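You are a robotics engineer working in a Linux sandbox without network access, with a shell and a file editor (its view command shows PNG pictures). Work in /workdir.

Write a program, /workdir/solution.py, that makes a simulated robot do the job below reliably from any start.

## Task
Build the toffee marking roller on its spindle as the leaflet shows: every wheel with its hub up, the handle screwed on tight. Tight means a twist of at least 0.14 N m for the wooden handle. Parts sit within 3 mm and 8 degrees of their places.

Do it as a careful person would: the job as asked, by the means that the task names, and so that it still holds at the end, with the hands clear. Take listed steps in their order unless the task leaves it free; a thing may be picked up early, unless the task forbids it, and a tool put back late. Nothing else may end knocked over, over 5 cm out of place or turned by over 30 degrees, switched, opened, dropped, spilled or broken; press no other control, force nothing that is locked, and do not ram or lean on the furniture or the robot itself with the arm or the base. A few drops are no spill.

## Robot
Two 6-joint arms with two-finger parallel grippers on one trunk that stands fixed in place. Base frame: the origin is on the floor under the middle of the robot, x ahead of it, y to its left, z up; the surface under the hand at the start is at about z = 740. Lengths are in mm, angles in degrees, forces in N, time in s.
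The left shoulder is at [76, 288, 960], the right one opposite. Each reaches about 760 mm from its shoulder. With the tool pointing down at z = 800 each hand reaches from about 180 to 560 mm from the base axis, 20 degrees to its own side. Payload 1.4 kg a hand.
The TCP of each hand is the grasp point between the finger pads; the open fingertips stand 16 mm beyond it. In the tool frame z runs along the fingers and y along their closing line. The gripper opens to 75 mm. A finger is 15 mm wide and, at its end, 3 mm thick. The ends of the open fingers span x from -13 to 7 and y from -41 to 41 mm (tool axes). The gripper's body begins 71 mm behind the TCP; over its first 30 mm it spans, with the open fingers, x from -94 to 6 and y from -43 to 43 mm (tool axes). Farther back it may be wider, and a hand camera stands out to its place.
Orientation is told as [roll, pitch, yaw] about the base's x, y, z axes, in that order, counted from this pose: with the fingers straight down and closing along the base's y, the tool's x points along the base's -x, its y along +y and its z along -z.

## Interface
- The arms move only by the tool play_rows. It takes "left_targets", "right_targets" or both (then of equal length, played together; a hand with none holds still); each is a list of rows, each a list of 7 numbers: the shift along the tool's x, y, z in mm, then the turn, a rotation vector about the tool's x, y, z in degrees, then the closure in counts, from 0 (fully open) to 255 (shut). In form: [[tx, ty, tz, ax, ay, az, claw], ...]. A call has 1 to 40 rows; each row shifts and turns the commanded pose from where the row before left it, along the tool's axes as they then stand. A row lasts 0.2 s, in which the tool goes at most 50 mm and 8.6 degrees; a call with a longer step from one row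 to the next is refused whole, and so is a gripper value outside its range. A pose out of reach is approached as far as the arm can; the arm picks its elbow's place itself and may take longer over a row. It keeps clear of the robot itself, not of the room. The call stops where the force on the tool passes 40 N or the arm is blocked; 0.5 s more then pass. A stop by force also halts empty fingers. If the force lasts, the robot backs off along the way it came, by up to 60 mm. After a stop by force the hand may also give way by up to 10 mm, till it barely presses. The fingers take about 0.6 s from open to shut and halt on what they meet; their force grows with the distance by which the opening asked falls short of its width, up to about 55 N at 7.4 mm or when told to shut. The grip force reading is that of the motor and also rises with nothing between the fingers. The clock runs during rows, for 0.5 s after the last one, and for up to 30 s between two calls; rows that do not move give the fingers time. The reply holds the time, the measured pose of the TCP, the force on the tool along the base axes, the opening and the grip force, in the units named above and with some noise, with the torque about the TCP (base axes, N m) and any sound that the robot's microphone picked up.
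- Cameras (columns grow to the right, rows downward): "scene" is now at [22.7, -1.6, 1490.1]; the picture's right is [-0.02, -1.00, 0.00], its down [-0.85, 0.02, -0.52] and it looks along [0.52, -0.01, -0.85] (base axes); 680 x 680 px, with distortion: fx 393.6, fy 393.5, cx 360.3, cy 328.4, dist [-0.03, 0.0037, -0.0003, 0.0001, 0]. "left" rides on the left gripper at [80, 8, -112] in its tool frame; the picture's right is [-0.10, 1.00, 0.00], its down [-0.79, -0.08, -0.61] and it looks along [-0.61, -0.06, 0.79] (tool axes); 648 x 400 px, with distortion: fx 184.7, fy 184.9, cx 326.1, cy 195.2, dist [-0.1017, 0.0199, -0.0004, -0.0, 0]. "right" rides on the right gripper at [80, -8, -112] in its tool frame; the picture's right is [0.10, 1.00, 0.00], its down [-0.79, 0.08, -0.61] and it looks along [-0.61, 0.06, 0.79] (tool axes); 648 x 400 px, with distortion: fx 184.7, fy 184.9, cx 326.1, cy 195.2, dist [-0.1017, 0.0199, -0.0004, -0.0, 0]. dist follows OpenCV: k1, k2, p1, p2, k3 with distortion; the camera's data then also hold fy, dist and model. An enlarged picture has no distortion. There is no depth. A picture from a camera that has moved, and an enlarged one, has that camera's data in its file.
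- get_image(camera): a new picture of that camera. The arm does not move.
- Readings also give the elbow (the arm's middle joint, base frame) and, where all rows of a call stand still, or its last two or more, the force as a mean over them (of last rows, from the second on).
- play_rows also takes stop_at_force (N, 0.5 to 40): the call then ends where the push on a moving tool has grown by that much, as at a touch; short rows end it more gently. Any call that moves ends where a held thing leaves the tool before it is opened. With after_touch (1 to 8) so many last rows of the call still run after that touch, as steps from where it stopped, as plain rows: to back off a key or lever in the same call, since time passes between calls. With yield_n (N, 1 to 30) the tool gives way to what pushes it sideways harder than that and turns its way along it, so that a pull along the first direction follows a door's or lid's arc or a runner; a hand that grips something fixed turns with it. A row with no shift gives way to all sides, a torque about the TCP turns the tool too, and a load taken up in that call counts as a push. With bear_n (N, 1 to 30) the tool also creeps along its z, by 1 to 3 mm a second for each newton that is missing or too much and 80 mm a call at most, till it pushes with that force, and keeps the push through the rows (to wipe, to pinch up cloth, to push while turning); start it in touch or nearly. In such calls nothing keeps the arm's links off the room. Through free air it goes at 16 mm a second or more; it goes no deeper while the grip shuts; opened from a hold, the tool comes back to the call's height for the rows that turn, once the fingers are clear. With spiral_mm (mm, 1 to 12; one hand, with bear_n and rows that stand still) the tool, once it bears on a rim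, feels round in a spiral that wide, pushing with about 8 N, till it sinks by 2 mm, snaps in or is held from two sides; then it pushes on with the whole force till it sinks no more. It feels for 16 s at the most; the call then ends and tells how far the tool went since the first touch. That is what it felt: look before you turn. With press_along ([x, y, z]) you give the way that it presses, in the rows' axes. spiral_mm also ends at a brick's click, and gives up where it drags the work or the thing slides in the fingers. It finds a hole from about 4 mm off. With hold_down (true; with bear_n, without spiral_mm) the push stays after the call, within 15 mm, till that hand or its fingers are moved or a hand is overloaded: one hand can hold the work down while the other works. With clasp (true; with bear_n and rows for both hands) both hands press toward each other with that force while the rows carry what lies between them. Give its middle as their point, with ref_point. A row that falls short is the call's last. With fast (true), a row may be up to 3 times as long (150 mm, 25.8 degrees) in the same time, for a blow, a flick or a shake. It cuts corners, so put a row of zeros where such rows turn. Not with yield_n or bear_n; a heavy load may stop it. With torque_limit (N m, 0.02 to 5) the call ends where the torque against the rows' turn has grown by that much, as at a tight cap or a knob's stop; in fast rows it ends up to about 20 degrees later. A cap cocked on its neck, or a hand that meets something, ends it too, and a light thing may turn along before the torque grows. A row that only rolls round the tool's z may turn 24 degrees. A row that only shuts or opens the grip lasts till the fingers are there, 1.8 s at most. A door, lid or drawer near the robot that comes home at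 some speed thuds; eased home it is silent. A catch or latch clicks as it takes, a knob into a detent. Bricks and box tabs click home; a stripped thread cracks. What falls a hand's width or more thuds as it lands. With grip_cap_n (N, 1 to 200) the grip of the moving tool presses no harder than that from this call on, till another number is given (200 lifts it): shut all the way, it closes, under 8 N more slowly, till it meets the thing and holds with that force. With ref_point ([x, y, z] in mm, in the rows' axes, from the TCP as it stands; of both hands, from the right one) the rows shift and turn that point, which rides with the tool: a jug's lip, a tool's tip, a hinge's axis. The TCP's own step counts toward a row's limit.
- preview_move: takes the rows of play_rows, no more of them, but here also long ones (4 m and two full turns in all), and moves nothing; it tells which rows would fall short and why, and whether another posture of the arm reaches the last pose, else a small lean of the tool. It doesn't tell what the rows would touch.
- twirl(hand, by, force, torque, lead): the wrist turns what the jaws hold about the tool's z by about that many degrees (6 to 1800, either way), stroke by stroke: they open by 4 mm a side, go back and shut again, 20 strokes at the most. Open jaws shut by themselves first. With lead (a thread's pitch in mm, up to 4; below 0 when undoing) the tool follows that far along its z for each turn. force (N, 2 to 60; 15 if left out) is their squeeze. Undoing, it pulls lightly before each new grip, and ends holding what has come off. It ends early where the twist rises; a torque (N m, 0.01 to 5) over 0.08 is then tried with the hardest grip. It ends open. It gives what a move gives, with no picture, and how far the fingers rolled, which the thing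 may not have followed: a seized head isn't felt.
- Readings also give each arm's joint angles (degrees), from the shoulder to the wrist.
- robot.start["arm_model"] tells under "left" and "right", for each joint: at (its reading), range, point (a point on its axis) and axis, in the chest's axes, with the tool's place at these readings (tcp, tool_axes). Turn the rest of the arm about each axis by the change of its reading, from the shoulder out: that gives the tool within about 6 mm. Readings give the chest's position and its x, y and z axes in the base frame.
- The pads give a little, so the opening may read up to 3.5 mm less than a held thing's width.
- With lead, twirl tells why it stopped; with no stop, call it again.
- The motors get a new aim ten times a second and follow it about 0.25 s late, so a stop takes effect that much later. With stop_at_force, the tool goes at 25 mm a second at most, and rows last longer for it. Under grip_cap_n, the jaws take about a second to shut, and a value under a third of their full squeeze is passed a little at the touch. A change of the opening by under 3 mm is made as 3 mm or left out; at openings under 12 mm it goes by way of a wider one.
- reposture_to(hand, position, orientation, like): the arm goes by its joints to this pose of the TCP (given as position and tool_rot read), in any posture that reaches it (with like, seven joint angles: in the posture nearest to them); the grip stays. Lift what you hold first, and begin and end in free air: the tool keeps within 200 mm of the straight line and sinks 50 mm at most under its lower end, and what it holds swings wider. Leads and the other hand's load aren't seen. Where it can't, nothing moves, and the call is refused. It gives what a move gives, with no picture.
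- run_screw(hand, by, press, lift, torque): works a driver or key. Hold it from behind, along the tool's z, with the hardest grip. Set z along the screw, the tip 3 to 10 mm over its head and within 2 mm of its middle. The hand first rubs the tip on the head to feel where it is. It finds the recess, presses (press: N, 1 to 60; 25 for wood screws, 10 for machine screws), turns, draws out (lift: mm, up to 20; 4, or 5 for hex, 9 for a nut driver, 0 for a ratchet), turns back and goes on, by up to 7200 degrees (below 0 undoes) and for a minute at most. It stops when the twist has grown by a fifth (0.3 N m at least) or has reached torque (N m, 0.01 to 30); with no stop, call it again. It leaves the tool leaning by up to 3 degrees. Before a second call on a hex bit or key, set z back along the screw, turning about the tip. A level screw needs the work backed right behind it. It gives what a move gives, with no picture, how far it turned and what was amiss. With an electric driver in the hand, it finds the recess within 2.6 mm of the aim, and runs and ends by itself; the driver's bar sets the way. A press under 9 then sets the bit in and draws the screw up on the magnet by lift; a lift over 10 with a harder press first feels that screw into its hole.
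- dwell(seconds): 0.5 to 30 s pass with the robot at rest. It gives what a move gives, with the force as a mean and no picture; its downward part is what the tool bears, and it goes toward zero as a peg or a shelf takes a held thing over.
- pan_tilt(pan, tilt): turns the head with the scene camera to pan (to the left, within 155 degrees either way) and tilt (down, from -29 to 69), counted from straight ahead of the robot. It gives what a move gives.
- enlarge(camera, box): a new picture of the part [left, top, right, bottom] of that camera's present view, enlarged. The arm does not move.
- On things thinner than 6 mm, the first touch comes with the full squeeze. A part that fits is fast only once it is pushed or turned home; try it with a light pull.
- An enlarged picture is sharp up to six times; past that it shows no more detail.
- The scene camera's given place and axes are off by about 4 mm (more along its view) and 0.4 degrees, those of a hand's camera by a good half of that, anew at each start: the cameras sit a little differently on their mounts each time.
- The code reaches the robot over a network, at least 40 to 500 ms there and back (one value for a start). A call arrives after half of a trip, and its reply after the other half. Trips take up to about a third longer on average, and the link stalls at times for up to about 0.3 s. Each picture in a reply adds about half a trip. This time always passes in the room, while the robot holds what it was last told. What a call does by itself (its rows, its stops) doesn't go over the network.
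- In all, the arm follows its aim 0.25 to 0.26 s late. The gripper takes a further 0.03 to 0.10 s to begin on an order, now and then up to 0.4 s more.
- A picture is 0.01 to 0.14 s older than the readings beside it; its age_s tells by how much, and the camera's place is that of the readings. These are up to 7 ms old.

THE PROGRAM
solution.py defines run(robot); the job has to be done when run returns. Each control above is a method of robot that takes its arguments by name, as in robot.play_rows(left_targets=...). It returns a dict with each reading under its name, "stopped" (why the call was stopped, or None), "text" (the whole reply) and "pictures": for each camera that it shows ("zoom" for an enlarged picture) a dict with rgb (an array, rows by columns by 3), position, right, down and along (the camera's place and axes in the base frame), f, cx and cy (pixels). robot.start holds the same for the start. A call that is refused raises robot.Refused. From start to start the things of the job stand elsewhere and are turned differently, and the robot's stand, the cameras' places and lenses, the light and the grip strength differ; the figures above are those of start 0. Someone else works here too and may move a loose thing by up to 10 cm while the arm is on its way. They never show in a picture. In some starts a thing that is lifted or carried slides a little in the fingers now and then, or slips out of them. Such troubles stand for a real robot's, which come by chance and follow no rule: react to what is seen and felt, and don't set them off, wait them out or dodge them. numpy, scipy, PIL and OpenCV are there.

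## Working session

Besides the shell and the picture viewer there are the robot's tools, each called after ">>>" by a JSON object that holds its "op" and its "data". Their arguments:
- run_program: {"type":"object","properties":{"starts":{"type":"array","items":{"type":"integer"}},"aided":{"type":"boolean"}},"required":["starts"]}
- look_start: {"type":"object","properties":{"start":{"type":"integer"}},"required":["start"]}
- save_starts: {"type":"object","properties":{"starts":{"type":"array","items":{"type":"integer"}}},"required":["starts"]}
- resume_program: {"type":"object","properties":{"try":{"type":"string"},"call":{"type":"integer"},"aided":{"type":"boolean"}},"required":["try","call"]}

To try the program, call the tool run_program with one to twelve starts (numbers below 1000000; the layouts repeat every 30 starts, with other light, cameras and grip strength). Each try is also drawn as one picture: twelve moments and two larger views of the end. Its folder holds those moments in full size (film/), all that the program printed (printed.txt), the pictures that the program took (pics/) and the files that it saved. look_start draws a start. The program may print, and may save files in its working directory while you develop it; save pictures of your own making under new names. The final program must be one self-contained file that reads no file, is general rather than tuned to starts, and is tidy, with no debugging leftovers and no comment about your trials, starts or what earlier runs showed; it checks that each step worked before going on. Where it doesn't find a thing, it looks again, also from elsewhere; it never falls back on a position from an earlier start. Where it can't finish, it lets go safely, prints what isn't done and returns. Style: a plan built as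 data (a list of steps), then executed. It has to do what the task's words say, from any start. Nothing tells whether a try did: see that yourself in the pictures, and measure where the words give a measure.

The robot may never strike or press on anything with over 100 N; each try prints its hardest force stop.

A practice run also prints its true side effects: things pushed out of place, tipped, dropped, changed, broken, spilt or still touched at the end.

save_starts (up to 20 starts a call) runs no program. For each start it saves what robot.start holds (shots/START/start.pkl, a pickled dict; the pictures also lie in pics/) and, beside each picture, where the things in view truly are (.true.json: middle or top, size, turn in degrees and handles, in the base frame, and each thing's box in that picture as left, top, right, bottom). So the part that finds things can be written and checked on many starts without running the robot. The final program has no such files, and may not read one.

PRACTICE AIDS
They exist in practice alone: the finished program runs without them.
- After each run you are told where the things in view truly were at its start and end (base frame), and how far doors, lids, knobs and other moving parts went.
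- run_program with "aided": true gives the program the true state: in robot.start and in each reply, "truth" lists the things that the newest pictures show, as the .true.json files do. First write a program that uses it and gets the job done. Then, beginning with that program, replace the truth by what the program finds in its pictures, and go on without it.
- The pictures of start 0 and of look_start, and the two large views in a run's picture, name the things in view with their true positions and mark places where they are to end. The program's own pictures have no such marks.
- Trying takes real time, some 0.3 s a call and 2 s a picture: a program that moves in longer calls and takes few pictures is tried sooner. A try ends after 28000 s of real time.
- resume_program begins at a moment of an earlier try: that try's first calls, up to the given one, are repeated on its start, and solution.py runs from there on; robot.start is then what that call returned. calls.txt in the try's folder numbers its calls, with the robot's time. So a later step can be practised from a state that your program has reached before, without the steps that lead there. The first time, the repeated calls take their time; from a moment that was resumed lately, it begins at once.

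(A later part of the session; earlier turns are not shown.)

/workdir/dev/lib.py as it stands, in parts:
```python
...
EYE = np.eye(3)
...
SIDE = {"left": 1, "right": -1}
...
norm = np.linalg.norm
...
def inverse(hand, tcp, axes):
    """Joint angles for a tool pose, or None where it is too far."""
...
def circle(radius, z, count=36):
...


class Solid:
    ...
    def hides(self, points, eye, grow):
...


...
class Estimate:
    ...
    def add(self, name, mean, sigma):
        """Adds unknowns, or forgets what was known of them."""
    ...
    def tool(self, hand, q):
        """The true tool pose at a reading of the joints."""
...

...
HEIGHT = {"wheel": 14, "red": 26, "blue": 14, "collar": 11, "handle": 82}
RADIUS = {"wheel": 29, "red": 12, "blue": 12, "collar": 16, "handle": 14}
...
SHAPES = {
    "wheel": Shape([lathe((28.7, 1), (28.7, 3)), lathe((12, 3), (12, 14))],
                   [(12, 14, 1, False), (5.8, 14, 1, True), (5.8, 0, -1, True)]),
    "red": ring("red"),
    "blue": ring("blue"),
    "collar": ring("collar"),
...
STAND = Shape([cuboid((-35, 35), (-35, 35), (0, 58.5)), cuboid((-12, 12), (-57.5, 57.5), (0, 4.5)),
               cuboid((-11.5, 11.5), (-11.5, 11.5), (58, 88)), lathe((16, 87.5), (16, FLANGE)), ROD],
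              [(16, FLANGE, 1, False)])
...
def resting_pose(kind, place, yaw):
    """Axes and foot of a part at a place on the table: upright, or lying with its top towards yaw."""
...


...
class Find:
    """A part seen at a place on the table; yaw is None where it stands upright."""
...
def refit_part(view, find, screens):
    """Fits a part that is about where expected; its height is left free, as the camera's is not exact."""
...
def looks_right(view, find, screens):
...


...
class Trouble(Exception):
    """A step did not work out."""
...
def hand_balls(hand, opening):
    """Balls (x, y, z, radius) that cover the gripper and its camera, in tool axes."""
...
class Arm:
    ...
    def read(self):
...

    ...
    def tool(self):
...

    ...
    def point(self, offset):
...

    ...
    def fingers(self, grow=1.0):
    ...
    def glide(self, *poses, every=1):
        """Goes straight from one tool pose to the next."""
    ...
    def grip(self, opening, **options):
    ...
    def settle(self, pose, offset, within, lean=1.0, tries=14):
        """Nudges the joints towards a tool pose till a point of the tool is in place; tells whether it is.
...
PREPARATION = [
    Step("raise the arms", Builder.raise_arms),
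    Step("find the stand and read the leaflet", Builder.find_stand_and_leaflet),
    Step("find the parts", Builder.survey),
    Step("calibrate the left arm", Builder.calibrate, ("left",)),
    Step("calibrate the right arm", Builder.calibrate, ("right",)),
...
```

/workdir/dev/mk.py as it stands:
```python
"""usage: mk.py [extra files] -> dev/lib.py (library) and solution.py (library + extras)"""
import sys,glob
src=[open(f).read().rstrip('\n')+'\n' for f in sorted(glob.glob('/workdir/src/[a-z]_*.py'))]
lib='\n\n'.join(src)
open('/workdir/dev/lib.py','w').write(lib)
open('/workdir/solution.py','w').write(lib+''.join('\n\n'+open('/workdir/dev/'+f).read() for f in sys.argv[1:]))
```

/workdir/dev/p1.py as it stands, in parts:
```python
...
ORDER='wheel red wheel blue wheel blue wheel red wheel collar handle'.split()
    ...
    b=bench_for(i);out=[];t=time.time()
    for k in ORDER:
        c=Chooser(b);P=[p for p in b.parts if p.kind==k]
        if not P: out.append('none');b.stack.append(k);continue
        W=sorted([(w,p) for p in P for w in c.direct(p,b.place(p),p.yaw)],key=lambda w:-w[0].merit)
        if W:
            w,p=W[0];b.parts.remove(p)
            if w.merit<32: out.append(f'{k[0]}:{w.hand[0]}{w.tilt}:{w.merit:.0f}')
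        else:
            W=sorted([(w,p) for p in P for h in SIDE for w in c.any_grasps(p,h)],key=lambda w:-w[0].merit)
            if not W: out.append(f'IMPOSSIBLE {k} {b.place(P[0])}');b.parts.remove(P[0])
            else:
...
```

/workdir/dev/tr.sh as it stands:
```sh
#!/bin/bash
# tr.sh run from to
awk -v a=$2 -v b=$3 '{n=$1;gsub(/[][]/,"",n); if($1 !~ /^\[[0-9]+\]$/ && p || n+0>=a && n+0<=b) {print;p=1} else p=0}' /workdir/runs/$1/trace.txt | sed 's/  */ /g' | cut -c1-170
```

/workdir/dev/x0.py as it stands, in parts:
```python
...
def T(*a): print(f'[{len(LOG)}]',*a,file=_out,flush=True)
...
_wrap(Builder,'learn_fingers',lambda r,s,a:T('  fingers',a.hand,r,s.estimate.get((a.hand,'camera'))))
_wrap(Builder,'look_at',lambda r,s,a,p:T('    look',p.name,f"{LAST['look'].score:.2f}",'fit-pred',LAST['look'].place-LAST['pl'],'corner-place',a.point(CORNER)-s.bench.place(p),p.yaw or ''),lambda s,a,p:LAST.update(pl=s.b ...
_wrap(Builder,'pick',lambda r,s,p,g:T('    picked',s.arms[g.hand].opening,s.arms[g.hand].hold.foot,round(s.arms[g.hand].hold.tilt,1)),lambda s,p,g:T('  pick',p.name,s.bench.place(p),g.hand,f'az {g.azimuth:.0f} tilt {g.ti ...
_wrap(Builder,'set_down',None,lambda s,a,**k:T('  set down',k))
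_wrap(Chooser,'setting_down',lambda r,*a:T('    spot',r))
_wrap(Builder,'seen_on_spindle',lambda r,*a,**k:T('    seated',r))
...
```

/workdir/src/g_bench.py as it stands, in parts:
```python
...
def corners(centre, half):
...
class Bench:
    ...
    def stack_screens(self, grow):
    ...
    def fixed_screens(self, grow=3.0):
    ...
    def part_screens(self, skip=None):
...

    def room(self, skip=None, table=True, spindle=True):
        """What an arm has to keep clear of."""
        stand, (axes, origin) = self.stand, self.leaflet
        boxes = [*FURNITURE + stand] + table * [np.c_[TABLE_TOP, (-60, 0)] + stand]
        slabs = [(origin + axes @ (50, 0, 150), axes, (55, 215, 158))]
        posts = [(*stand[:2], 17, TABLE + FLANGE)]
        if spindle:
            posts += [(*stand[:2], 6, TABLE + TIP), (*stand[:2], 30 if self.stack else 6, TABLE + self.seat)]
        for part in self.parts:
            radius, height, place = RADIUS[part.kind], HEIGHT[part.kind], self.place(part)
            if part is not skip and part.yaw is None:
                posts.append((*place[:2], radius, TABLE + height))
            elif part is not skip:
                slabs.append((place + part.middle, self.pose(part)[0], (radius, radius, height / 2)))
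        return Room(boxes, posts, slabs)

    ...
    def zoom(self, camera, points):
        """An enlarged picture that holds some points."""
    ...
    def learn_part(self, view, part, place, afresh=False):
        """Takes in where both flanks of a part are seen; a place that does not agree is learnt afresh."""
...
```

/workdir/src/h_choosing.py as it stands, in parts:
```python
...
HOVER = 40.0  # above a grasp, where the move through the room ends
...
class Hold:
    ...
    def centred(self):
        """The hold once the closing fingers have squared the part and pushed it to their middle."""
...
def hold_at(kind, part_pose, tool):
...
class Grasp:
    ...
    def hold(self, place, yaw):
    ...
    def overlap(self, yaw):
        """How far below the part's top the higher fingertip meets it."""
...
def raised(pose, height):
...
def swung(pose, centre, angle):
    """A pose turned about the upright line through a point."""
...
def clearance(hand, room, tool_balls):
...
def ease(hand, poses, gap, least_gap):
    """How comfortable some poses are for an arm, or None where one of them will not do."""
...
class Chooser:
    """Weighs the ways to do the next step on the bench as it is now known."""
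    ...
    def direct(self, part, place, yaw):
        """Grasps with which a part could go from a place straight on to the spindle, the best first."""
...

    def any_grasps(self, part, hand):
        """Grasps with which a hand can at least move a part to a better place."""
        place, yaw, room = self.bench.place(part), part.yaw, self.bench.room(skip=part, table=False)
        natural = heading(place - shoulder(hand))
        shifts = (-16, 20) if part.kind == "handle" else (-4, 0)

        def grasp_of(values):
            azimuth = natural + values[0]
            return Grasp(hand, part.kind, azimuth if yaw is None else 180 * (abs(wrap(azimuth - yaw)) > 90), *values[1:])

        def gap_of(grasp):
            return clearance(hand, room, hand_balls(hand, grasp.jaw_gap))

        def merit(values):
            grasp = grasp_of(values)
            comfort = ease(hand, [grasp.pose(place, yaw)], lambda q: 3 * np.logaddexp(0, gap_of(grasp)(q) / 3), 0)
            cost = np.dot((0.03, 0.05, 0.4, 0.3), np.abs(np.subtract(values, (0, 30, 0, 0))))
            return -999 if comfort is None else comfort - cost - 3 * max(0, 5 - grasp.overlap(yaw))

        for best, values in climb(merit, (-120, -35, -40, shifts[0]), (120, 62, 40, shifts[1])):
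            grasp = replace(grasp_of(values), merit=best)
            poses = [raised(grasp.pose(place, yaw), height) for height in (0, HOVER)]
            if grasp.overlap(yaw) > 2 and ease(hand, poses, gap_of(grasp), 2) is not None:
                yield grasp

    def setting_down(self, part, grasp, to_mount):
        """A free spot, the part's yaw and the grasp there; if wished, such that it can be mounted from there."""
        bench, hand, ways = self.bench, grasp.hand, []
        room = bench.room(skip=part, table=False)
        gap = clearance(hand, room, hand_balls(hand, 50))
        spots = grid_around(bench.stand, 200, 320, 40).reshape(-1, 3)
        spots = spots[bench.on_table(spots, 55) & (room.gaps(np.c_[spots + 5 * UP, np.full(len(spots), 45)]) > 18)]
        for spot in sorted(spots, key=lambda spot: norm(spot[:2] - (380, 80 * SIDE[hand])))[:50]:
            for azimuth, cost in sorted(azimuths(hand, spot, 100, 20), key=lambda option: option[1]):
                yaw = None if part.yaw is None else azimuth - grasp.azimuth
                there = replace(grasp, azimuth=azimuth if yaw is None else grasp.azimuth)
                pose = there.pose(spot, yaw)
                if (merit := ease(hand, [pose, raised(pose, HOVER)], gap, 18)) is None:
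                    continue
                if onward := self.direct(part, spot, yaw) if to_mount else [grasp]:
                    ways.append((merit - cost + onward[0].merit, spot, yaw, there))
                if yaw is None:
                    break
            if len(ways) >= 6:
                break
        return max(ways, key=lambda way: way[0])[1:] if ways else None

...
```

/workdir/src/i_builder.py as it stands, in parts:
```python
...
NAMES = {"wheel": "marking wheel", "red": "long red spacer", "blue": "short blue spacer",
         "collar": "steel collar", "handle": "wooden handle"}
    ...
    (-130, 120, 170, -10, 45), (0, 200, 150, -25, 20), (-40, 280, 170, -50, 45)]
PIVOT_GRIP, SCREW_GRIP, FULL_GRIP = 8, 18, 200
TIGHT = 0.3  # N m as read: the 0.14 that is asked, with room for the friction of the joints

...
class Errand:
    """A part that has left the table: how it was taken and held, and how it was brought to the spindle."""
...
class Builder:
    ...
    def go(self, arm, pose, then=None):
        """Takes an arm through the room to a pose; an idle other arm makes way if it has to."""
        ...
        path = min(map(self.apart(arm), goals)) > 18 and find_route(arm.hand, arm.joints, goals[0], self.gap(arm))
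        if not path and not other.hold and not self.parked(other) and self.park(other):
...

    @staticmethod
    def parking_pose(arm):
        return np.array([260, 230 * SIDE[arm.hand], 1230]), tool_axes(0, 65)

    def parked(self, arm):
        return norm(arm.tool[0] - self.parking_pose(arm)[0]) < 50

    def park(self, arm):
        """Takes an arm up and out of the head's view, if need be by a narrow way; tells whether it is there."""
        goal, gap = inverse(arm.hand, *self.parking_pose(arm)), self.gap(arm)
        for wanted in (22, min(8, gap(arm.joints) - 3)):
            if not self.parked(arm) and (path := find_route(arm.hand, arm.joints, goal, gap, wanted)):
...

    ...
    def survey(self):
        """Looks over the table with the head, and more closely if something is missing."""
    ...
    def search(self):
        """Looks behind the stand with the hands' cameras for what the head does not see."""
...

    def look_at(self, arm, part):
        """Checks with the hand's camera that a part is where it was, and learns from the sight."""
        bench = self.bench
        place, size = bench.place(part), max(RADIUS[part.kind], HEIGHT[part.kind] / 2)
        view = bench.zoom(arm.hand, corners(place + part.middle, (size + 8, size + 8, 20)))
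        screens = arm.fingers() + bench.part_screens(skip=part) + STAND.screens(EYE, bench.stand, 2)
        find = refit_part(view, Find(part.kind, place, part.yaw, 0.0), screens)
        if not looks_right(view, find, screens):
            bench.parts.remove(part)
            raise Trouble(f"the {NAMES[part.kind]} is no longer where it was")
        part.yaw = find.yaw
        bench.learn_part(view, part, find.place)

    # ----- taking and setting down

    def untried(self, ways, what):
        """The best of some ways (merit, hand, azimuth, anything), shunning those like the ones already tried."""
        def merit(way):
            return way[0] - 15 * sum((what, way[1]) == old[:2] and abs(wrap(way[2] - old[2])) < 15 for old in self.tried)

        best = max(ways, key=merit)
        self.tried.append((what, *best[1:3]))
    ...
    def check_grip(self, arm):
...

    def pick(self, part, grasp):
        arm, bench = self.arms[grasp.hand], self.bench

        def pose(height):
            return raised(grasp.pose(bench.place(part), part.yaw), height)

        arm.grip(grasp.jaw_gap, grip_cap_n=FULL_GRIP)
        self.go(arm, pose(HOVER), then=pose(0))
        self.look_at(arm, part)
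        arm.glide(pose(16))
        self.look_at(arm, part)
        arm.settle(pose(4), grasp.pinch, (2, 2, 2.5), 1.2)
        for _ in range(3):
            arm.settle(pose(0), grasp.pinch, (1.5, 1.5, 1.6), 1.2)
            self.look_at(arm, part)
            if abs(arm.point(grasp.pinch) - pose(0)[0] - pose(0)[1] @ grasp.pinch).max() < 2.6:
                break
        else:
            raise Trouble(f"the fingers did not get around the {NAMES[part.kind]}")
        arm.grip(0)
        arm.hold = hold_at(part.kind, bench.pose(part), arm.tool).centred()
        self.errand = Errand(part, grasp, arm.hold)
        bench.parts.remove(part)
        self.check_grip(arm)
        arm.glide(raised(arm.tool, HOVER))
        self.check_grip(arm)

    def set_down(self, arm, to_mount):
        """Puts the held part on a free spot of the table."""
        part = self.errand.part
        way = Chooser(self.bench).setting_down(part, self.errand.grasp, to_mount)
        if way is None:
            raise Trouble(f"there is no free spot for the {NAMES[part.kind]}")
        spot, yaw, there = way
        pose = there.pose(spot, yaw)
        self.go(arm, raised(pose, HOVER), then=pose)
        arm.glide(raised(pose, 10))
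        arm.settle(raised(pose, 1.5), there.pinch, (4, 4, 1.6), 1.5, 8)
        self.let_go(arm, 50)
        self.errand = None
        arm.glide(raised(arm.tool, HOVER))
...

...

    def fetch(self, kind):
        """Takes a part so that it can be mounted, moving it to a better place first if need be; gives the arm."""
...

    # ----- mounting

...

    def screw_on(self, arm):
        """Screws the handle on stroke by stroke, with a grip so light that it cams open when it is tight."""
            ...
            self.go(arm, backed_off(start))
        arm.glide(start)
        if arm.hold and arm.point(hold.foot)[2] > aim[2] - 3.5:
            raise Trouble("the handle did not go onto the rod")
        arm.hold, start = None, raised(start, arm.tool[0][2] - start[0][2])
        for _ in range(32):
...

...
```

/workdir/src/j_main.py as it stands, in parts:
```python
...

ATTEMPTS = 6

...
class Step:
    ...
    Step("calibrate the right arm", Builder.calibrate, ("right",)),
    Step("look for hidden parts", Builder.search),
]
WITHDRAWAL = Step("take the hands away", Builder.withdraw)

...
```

```bash
cd /workdir/src; cat > /workdir/dev/ed.py <<'E'
def sub(f,a,b,n=1):
    f='/workdir/src/'+f;s=open(f).read();assert s.count(a)==n,(f,a,s.count(a));open(f,'w').write(s.replace(a,b))
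def between(f,a,b,new):
    f='/workdir/src/'+f;s=open(f).read();i=s.index(a);j=s.index(b,i);open(f,'w').write(s[:i]+new+s[j:])
E
cd /workdir/dev; python3 - <<'E'
from ed import *
sub('g_bench.py','''    def room(self, skip=None, table=True, spindle=True):''','''    def in_sight(self, part, hand, tool):
        """The share of a part that the stand and its stack do not hide from a hand's camera at a tool pose."""
        axes, foot = self.pose(part)
        points, eye = SHAPES[part.kind].points[::5] @ axes.T + foot, tool[0] + tool[1] @ self.estimate.mounts[hand][0]
        return 1 - np.any([solid.hides(points - origin, eye - origin, grow) for solid, _, origin, grow
                           in STAND.screens(EYE, self.stand, 2) + self.stack_screens(2)], axis=0).mean()

    def room(self, skip=None, table=True, spindle=True):''')
f='h_choosing.py'
sub(f,'''        shifts = (-16, 20) if part.kind == "handle" else (-4, 0)
''','''        shifts = (-16, 20) if part.kind == "handle" else (0, 0)
''')
sub(f,'''            grasp = grasp_of(values)
            comfort = ease(hand, [grasp.pose(place, yaw)], lambda q: 3 * np.logaddexp(0, gap_of(grasp)(q) / 3), 0)
            cost = np.dot((0.03, 0.05, 0.4, 0.3), np.abs(np.subtract(values, (0, 30, 0, 0))))
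            return -999 if comfort is None else comfort - cost - 3 * max(0, 5 - grasp.overlap(yaw))
''','''            grasp = grasp_of(values)
            pose = grasp.pose(place, yaw)
            comfort = ease(hand, [pose], lambda q: 3 * np.logaddexp(0, gap_of(grasp)(q) / 3), 0)
            if comfort is None:
                return -math.inf
            cost = np.dot((0.03, 0.05, 0.5, 0.3), np.abs(np.subtract(values, (0, 30, 0, 0))))
            return comfort - cost - 2 * max(0, 5 - grasp.overlap(yaw)) + 6 * self.bench.in_sight(part, hand, pose)
''')
sub(f,'''    def setting_down(self''','''    def lookout(self, part, grasp):
        """The pose nearest to the one above a grasp from which the hand's camera sees the part, or None."""
        bench, place = self.bench, self.bench.place(part)
        gap = clearance(grasp.hand, bench.room(), hand_balls(grasp.hand, grasp.jaw_gap))
        changes = itertools.product((HOVER, 70, 100, 140), (0, 12, -12, 25, -25, 40, -40, 60, -60))
        for height, angle in sorted(changes, key=lambda change: change[0] + 2 * abs(change[1])):
            pose = swung(raised(grasp.pose(place, part.yaw), height), place, angle)
            if bench.in_sight(part, grasp.hand, pose) > 0.85 and ease(grasp.hand, [pose], gap, 10) is not None:
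                return pose
        return None

    def setting_down(self''')
f='i_builder.py'
between(f,'    def look_at(self','    # ----- taking','''    def look_at(self, arm, part):
        """Checks with the hand's camera that a part is where it was, and learns from the sight.

        Gives what is left to allow for: the camera knows better than the joints how the hand stands to the part.
        """
        bench = self.bench
        if bench.in_sight(part, arm.hand, arm.tool) < 0.7:
            return np.zeros(3)
        place, size = bench.place(part), max(RADIUS[part.kind], HEIGHT[part.kind] / 2)
        view = bench.zoom(arm.hand, corners(place + part.middle, (size + 8, size + 8, 20)))
        screens = arm.fingers() + bench.part_screens(skip=part) + bench.fixed_screens(2)
        find = refit_part(view, Find(part.kind, place, part.yaw, 0.0), screens)
        if not looks_right(view, find, screens):
            bench.parts.remove(part)
            raise Trouble(f"the {NAMES[part.kind]} is no longer where it was")
        part.yaw, from_camera = find.yaw, (find.place - view.position) @ view.axes
        bench.learn_part(view, part, find.place)
        from_tool = (view.position + view.axes @ from_camera - view.tool[0]) @ view.tool[1]
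        return 0.7 * (arm.point(from_tool) - bench.place(part))

''')
between(f,'    def pick(self','    def set_down','''    def pick(self, part, grasp):
        """Brings the fingers down around a part by sight, shuts them and lifts it."""
        arm, bench, allowance = self.arms[grasp.hand], self.bench, np.zeros(3)

        def pose(height):
            return raised(grasp.pose(bench.place(part) + allowance, part.yaw), height)

        arm.grip(grasp.jaw_gap, grip_cap_n=FULL_GRIP)
        if bench.in_sight(part, arm.hand, pose(HOVER)) < 0.8 and (lookout := Chooser(bench).lookout(part, grasp)):
            self.go(arm, lookout)
            self.look_at(arm, part)
        self.go(arm, pose(HOVER), then=pose(0))
        allowance = self.look_at(arm, part)
        arm.glide(pose(16))
        allowance = self.look_at(arm, part)
        arm.settle(pose(4), grasp.pinch, (2, 2, 2.5), 1.2)
        for height_tolerance in (2.6, 3.5, 5):
            arm.settle(pose(0), grasp.pinch, (1.5, 1.5, 1.6), 1.2)
            allowance = self.look_at(arm, part)
            if all(abs(arm.point(grasp.pinch) - pose(0)[0] - pose(0)[1] @ grasp.pinch) < (2.6, 2.6, height_tolerance)):
                break
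        else:
            raise Trouble(f"the fingers did not get around the {NAMES[part.kind]}")
        for force in GENTLE_GRIPS if abs(grasp.lean) > 5 else [FULL_GRIP]:
            arm.grip(0, grip_cap_n=force)
        arm.hold = hold_at(part.kind, resting_pose(part.kind, bench.place(part) + allowance, part.yaw), arm.tool).centred()
        self.errand = Errand(part, grasp, arm.hold)
        bench.parts.remove(part)
        self.check_grip(arm)
        arm.glide(raised(arm.tool, HOVER))
        self.check_grip(arm)

    def take(self, ways):
        """Picks a part by the best of some ways (part, grasp); gives the arm that holds it."""
        *_, part, grasp = self.untried([(grasp.merit, grasp.hand, grasp.azimuth, part, grasp) for part, grasp in ways],
                                       "grasp")
        self.pick(part, grasp)
        return self.arms[grasp.hand]

''')
sub(f,"PIVOT_GRIP, SCREW_GRIP, FULL_GRIP = 8, 18, 200\n","GENTLE_GRIPS, PIVOT_GRIP, SCREW_GRIP, FULL_GRIP = (4, 10), 8, 18, 200  # N\n")
between(f,'    def fetch(self','    # ----- mounting','''    def free_stand(self):
        """Moves parts out from close behind the stand while the bare spindle leaves more room."""
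        bench = self.bench
        if self.errand and (arm := self.arms[self.errand.grasp.hand]).hold:
            self.set_down(arm, to_mount=True)
        elif self.errand:
            self.errand = None
            self.survey()
        while len(self.tried) < 3:
            chooser = Chooser(bench)
            tucked = [part for part in bench.parts if 0 < (bench.place(part) - bench.stand)[0]
                      and norm(bench.place(part) - bench.stand) < 105
                      and not chooser.direct(part, bench.place(part), part.yaw)]
            if not (ways := chooser.any_grasps(tucked)):
                break
            self.set_down(self.take(ways), to_mount=True)
        self.tried = []

    def fetch(self, kind):
        """Takes a part so that it can be mounted, moving it to a better place first if need be; gives the arm."""
        bench = self.bench
        for _ in range(3):
            if not any(part.kind == kind for part in bench.parts):
                self.survey()
                self.search()
            chooser, parts = Chooser(bench), [part for part in bench.parts if part.kind == kind]
            if not parts:
                raise Trouble(f"no {NAMES[kind]} was found")
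            if ways := [(part, grasp) for part in parts for grasp in chooser.direct(part, bench.place(part), part.yaw)]:
                return self.take(ways)
            if not (ways := chooser.any_grasps(parts)):
                raise Trouble(f"no hand gets at the {NAMES[kind]}")
            self.set_down(self.take(ways), to_mount=True)
        raise Trouble(f"the {NAMES[kind]} could not be brought within reach")

''')
sub('h_choosing.py','''    def any_grasps(self, part, hand):
        """Grasps with which a hand can at least move a part to a better place."""
''','''    def any_grasps(self, parts):
        """Ways (part, grasp) to take one of some parts at all, so as to move it to a better place."""
        return [(part, grasp) for part in parts for hand in SIDE for grasp in self.search_grasps(part, hand)]

    def search_grasps(self, part, hand):
''')
sub(f,'''        arm.glide(start)
        if arm.hold and arm.point(hold.foot)[2] > aim[2] - 3.5:
            raise Trouble("the handle did not go onto the rod")
''','''        arm.glide(start)
        if arm.hold:
            self.feel_in(arm, start, aim[2] - 4)
''')
sub(f,'''    def screw_on(self, arm):''','''    @staticmethod
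    def feel_in(arm, pose, level):
        """Circles about a pose until the held handle has sunk over the rod's tip, to below a level."""
        for radius in (1.5, 2.5, 3.5, None):
            if arm.point(arm.hold.foot)[2] < level:
                return
            if radius:
                arm.glide(*[(pose[0] + shift, pose[1]) for shift in circle(radius, 0, 8)], pose)
        raise Trouble("the handle did not go onto the rod")

    def screw_on(self, arm):''')
sub('j_main.py','''    Step("look for hidden parts", Builder.search),
''','''    Step("look for hidden parts", Builder.search),
    Step("make room behind the stand", Builder.free_stand),
''')
sub('j_main.py','ATTEMPTS = 6','ATTEMPTS = 9')
s=open('p1.py').read()
s=s.replace("W=sorted([(w,p) for p in P for h in SIDE for w in c.any_grasps(p,h)]","W=sorted([(w,p) for p,w in c.any_grasps(P)]")
s=s.replace("    for k in ORDER:\n","""    c=Chooser(b)
    for p in [p for p in b.parts if 0<(b.place(p)-b.stand)[0] and norm(b.place(p)-b.stand)<105 and not c.direct(p,b.place(p),p.yaw)]:
        W=sorted(c.any_grasps([p]),key=lambda w:-w[1].merit)
        if not W: out.append(f'(none {p.kind})');continue
        w=W[0][1];s=c.setting_down(p,w,True);P0=w.pose(b.place(p),p.yaw);g=clearance(w.hand,b.room(p,False),hand_balls(w.hand,37))(inverse(w.hand,*P0));lk=c.lookout(p,w)
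        out.append(f'(T {p.kind} {w.hand[0]}{w.azimuth:.0f},{w.tilt:.0f},{w.lean:.0f} ov{w.overlap(p.yaw):.0f} g{g:.0f} vis{b.in_sight(p,w.hand,P0):.1f}/{b.in_sight(p,w.hand,raised(P0,40)):.1f} lk{lk and (lk[0]-P0[0]).round()} ->{s and s[0][:2].astype(int)})')
        if s: b.estimate.add(p.name,s[0][:2],[1,1]);p.yaw=s[1]
    for k in ORDER:
""",1)
open('p1.py','w').write(s)
s=open('x0.py').read()
s=s.replace("""lambda r,s,a,p:T('    look',p.name,f"{LAST['look'].score:.2f}",'fit-pred',LAST['look'].place-LAST['pl'],""","""lambda r,s,a,p:T('    look',p.name,f"{LAST['look'].score:.2f}" if 'look' in LAST else 'hidden','fit-pred',LAST['look'].place-LAST['pl'] if 'look' in LAST else '','allow',r,""").replace("lambda s,a,p:LAST.update(pl=s.bench.place(p))","lambda s,a,p:(LAST.pop('look',0),LAST.update(pl=s.bench.place(p)))")
s=s.replace("lambda r,*a:T('    spot',r)","lambda r,*a:T('    spot',r and r[:2])")
open('x0.py','w').write(s)
E
python3 mk.py x0.py; (python3 p1.py $(seq 0 14) > /tmp/a.txt & python3 p1.py $(seq 15 29) > /tmp/b.txt; wait); cat /tmp/a.txt /tmp/b.txt | grep -E "\(|IMP|None|18 "
```

```text
1 [530 -50] (T handle r0,54,0 ov5 g14 vis1.0/1.0 lk[ 0.  0. 40.] ->[370 -50]) 4s
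7 [530 -50] (T red r-9,18,16 ov14 g25 vis0.6/0.7 lk[ -1.   1. 100.] ->[ 370 -130]) 5s
8 [480  50] (T blue l-12,15,-11 ov5 g17 vis0.0/0.6 lk[ -1.  -0. 100.] ->[320 -70]) 6s
18 [ 580 -100] [F r l-70,58,8,0 ov6:21 g31 [664 -24]->[ 460 -140]] [F r l-52,58,36,0 ov3:3 g36 [753  38]->[460  60]] [F w l22,30,0,0 ov8:27 g30 [565 249]->[420  60]] [F h r180,34,5,0 ov9:25 g30 [ 678 -230]->[420 -60]] 11s
26 [480   0] (T blue l-24,26,-10 ov5 g21 vis1.0/1.0 lk[ 0.  0. 40.] ->[360 120]) 5s
28 [530 -50] (T blue r7,25,11 ov5 g13 vis0.0/0.1 lkNone ->[370  30]) 4s
```

```bash
cd /workdir/dev; python3 - <<'E'
from ed import *
between('h_choosing.py','        changes = itertools.product((HOVER, 70','            if bench.in_sight(part, grasp.hand, pose) > 0.85','''        changes = itertools.product((HOVER, 70, 100, 140), range(-60, 61, 12), (0, 12, 24))
        for height, swing, tilt in sorted(changes, key=lambda change: np.dot((1, 2, 2), np.abs(change))):
            pose = replace(grasp, azimuth=grasp.azimuth + swing, tilt=grasp.tilt + tilt).pose(place, part.yaw)
            pose = raised(pose, height)
''')
open('x1.py','w').write('''
def _far(self):
    b=self.bench
    if self.errand: return Builder.free_stand(self)
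    far=[p for p in b.parts if b.place(p)[0]>740]
    if far: self.set_down(self.take(Chooser(b).any_grasps(far)),to_mount=True)
PREPARATION.append(Step('far',_far))
ATTEMPTS=3
def assembly(s): return []
''')
E
python3 mk.py x0.py x1.py; python3 p1.py 28 8 7
```

```text
28 [530 -50] (T blue r7,25,11 ov5 g13 vis0.0/0.1 lk[ 1. -2. 39.] ->[370  30]) 4s
8 [480  50] (T blue l-12,15,-11 ov5 g17 vis0.0/0.6 lk[ -1.  -0. 100.] ->[320 -70]) 5s
7 [530 -50] (T red r-9,18,16 ov14 g25 vis0.6/0.7 lk[ 0. -1. 40.] ->[ 370 -130]) 4s
```

>>> {"op": "run_program", "data": {"starts": [18,48,28,8], "aided": true}}

```text
start 18: the program ran to its end; ended at 160 s after 89 calls; force stops 0; side effects: none; picture: runs/024_start18/film.png
truly, at the start (base frame, mm): brass marking wheel middle [544.0, -238.0, 747.0], turned 99.0 degrees; long red spacer middle [753.0, 38.0, 753.0], turned -4.0 degrees; brass marking wheel middle [391.0, 101.0, 747.0], turned 148.0 degrees; short blue spacer middle [409.0, -199.0, 747.0], turned -106.0 degrees; brass marking wheel middle [539.0, 111.0, 747.0], turned -53.0 degrees; short blue spacer middle [459.0, -246.0, 747.0], turned -8.0 degrees; brass marking wheel middle [432.0, -39.0, 747.0], turned -169.0 degrees; long red spacer middle [664.0, -24.0, 753.0], turned 172.0 degrees; brass marking wheel middle [565.0, 249.0, 747.0], turned 48.0 degrees; steel collar middle [708.0, -162.0, 745.0], turned 147.0 degrees; wooden handle middle [678.0, -230.0, 752.0], turned -24.0 degrees; roller spindle middle [580.0, -100.0, 881.0], turned -90.0 degrees
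truly, at the end (base frame, mm): brass marking wheel middle [544.0, -238.0, 747.0], turned 99.0 degrees; long red spacer middle [469.0, -127.0, 753.0], turned -12.0 degrees; brass marking wheel middle [391.0, 101.0, 747.0], turned 148.0 degrees; short blue spacer middle [409.0, -199.0, 747.0], turned -106.0 degrees; brass marking wheel middle [539.0, 111.0, 747.0], turned -53.0 degrees; short blue spacer middle [459.0, -246.0, 747.0], turned -8.0 degrees; brass marking wheel middle [432.0, -39.0, 747.0], turned -169.0 degrees; long red spacer middle [664.0, -24.0, 753.0], turned 172.0 degrees; brass marking wheel middle [565.0, 249.0, 747.0], turned 48.0 degrees; steel collar middle [708.0, -162.0, 745.0], turned 147.0 degrees; wooden handle middle [678.0, -230.0, 752.0], turned -24.0 degrees
The roller is built.

start 48: the program ran to its end; ended at 148 s after 93 calls; force stops 0; side effects: none; picture: runs/024_start48/film.png
truly, at the start (base frame, mm): brass marking wheel middle [544.0, -238.0, 747.0], turned 99.0 degrees; long red spacer middle [753.0, 38.0, 753.0], turned -4.0 degrees; brass marking wheel middle [391.0, 101.0, 747.0], turned 148.0 degrees; short blue spacer middle [409.0, -199.0, 747.0], turned -106.0 degrees; brass marking wheel middle [539.0, 111.0, 747.0], turned -53.0 degrees; short blue spacer middle [459.0, -246.0, 747.0], turned -8.0 degrees; brass marking wheel middle [432.0, -39.0, 747.0], turned -169.0 degrees; long red spacer middle [664.0, -24.0, 753.0], turned 172.0 degrees; brass marking wheel middle [565.0, 249.0, 747.0], turned 48.0 degrees; steel collar middle [708.0, -162.0, 745.0], turned 147.0 degrees; wooden handle middle [678.0, -230.0, 752.0], turned -24.0 degrees; roller spindle middle [580.0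, -100.0, 881.0], turned -90.0 degrees
truly, at the end (base frame, mm): brass marking wheel middle [544.0, -238.0, 747.0], turned 99.0 degrees; long red spacer middle [480.0, -128.0, 753.0], turned -8.0 degrees; brass marking wheel middle [391.0, 101.0, 747.0], turned 148.0 degrees; short blue spacer middle [409.0, -199.0, 747.0], turned -106.0 degrees; brass marking wheel middle [539.0, 111.0, 747.0], turned -53.0 degrees; short blue spacer middle [459.0, -246.0, 747.0], turned -8.0 degrees; brass marking wheel middle [432.0, -39.0, 747.0], turned -169.0 degrees; long red spacer middle [664.0, -24.0, 753.0], turned 172.0 degrees; brass marking wheel middle [565.0, 249.0, 747.0], turned 48.0 degrees; steel collar middle [708.0, -162.0, 745.0], turned 147.0 degrees; wooden handle middle [678.0, -230.0, 752.0], turned -24.0 degrees
The roller is built.

start 28: the program ran to its end; ended at 151 s after 91 calls; force stops 0; side effects: none; picture: runs/024_start28/film.png
truly, at the start (base frame, mm): brass marking wheel middle [389.0, -72.0, 747.0], turned -30.0 degrees; long red spacer middle [510.0, -284.0, 753.0], turned 93.0 degrees; brass marking wheel middle [394.0, 119.0, 747.0], turned 143.0 degrees; brass marking wheel middle [630.0, 155.0, 747.0], turned 57.0 degrees; short blue spacer middle [447.0, -232.0, 747.0], turned -23.0 degrees; brass marking wheel middle [545.0, 70.0, 747.0], turned -84.0 degrees; long red spacer middle [670.0, -83.0, 753.0], turned -75.0 degrees; brass marking wheel middle [496.0, 265.0, 747.0], turned -65.0 degrees; steel collar middle [653.0, -230.0, 745.0], turned 55.0 degrees; wooden handle middle [360.0, -212.0, 752.0], turned -95.0 degrees; roller spindle middle [530.0, -50.0, 881.0], turned -90.0 degrees
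truly, at the end (base frame, mm): brass marking wheel middle [389.0, -72.0, 747.0], turned -30.0 degrees; long red spacer middle [510.0, -284.0, 753.0], turned 93.0 degrees; brass marking wheel middle [394.0, 119.0, 747.0], turned 143.0 degrees; short blue spacer middle [569.0, -211.0, 747.0], turned 42.0 degrees; brass marking wheel middle [630.0, 155.0, 747.0], turned 57.0 degrees; short blue spacer middle [447.0, -232.0, 747.0], turned -23.0 degrees; brass marking wheel middle [545.0, 70.0, 747.0], turned -84.0 degrees; long red spacer middle [670.0, -83.0, 753.0], turned -75.0 degrees; brass marking wheel middle [496.0, 265.0, 747.0], turned -65.0 degrees; steel collar middle [653.0, -230.0, 745.0], turned 55.0 degrees; wooden handle middle [360.0, -212.0, 752.0], turned -95.0 degrees
The roller is built.

start 8: the program ran to its end; ended at 173 s after 97 calls; force stops 0; side effects: none; picture: runs/024_start8/film.png
truly, at the start (base frame, mm): brass marking wheel middle [493.0, 276.0, 747.0], turned -149.0 degrees; long red spacer middle [390.0, -131.0, 753.0], turned -79.0 degrees; brass marking wheel middle [387.0, 140.0, 747.0], turned -140.0 degrees; short blue spacer middle [505.0, -167.0, 747.0], turned -134.0 degrees; brass marking wheel middle [580.0, -100.0, 747.0], turned 174.0 degrees; short blue spacer middle [556.0, 47.0, 747.0], turned 46.0 degrees; brass marking wheel middle [344.0, 267.0, 747.0], turned 160.0 degrees; long red spacer middle [431.0, -47.0, 753.0], turned -103.0 degrees; brass marking wheel middle [322.0, 27.0, 747.0], turned -87.0 degrees; steel collar middle [509.0, 174.0, 745.0], turned 72.0 degrees; wooden handle middle [375.0, -227.0, 752.0], turned -163.0 degrees; roller spindle middle [480.0,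 50.0, 881.0], turned -90.0 degrees
truly, at the end (base frame, mm): brass marking wheel middle [493.0, 276.0, 747.0], turned -149.0 degrees; long red spacer middle [390.0, -131.0, 753.0], turned -79.0 degrees; brass marking wheel middle [387.0, 140.0, 747.0], turned -140.0 degrees; short blue spacer middle [505.0, -167.0, 747.0], turned -134.0 degrees; brass marking wheel middle [580.0, -100.0, 747.0], turned 174.0 degrees; short blue spacer middle [324.0, -72.0, 747.0], turned -6.0 degrees; brass marking wheel middle [344.0, 267.0, 747.0], turned 160.0 degrees; long red spacer middle [431.0, -47.0, 753.0], turned -103.0 degrees; brass marking wheel middle [322.0, 27.0, 747.0], turned -87.0 degrees; steel collar middle [509.0, 174.0, 745.0], turned 72.0 degrees; wooden handle middle [375.0, -227.0, 752.0], turned -163.0 degrees
The roller is built.
```

```bash
cd /workdir/dev; for r in 18 48 28; do ./tr.sh 024_start$r 50 100 | grep -E "pick|look|TROU|settle F" | cut -c1-150; done; python3 mk.py x0.py
```

```text
[56] pick red 4 [751. 44.2 740. ] left az -50 tilt 57 lean 33 along 0 merit 8
[60] look red 4 0.64 fit-pred [0.1 2.7 0.9] allow [-0.5 1.1 0.4] corner-place [-0.2 -2.7 55.8] 
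[62] look red 4 0.76 fit-pred [ 0.1 2.2 -0.8] allow [-0.3 1. -0.1] corner-place [-0.6 -0.5 29.2] 
[69] look red 4 0.87 fit-pred [-0.1 1.4 1.4] allow [-0.3 0.8 0.6] corner-place [-0. -0.5 14.9] 
[72] picked 22.5 [22.3 -0. 19.9] 59.2
[84] settle False 9 [ 5.2 -5.3 14.7] [-0.4, 0.7, 0.9]
[56] pick red 4 [749.8 44. 740. ] left az -50 tilt 57 lean 33 along 0 merit 9
[60] look red 4 0.63 fit-pred [ 0.2 1.1 -0.8] allow [ 0. 0.4 -0.1] corner-place [-1.5 -3.3 54. ] 
[62] look red 4 0.77 fit-pred [ 0.2 1.8 -0.9] allow [-0.2 1. -0.5] corner-place [-1.2 -1.5 29.6] 
[73] look red 4 0.84 fit-pred [-0.6 0.4 0.9] allow [-0.3 0.2 0.1] corner-place [ 0.2 -0.7 13.9] 
[76] picked 22.4 [22.1 -0. 20. ] 59.4
[88] settle False 9 [ 4.3 -5.3 13.9] [-2.3, 2.2, 2.1]
[63] pick blue 11 [611.6 -57.8 740. ] right az 5 tilt 25 lean 11 along 0 merit 6
[67] look blue 11 0.60 fit-pred [-2.8 4.9 -0.2] allow [-0.8 0.5 0.6] corner-place [ 1.5 -5. 45.9] 
[69] look blue 11 hidden fit-pred allow [0. 0. 0.] corner-place [-0.5 -1.8 48.1] 
[70] look blue 11 hidden fit-pred allow [0. 0. 0.] corner-place [-1.1 -1. 22.9] 
[76] look blue 11 hidden fit-pred allow [0. 0. 0.] corner-place [-2.7 -1.2 6.3] 
[79] picked 23.5 [ 6.9 -0. 23.2] 25.7
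```

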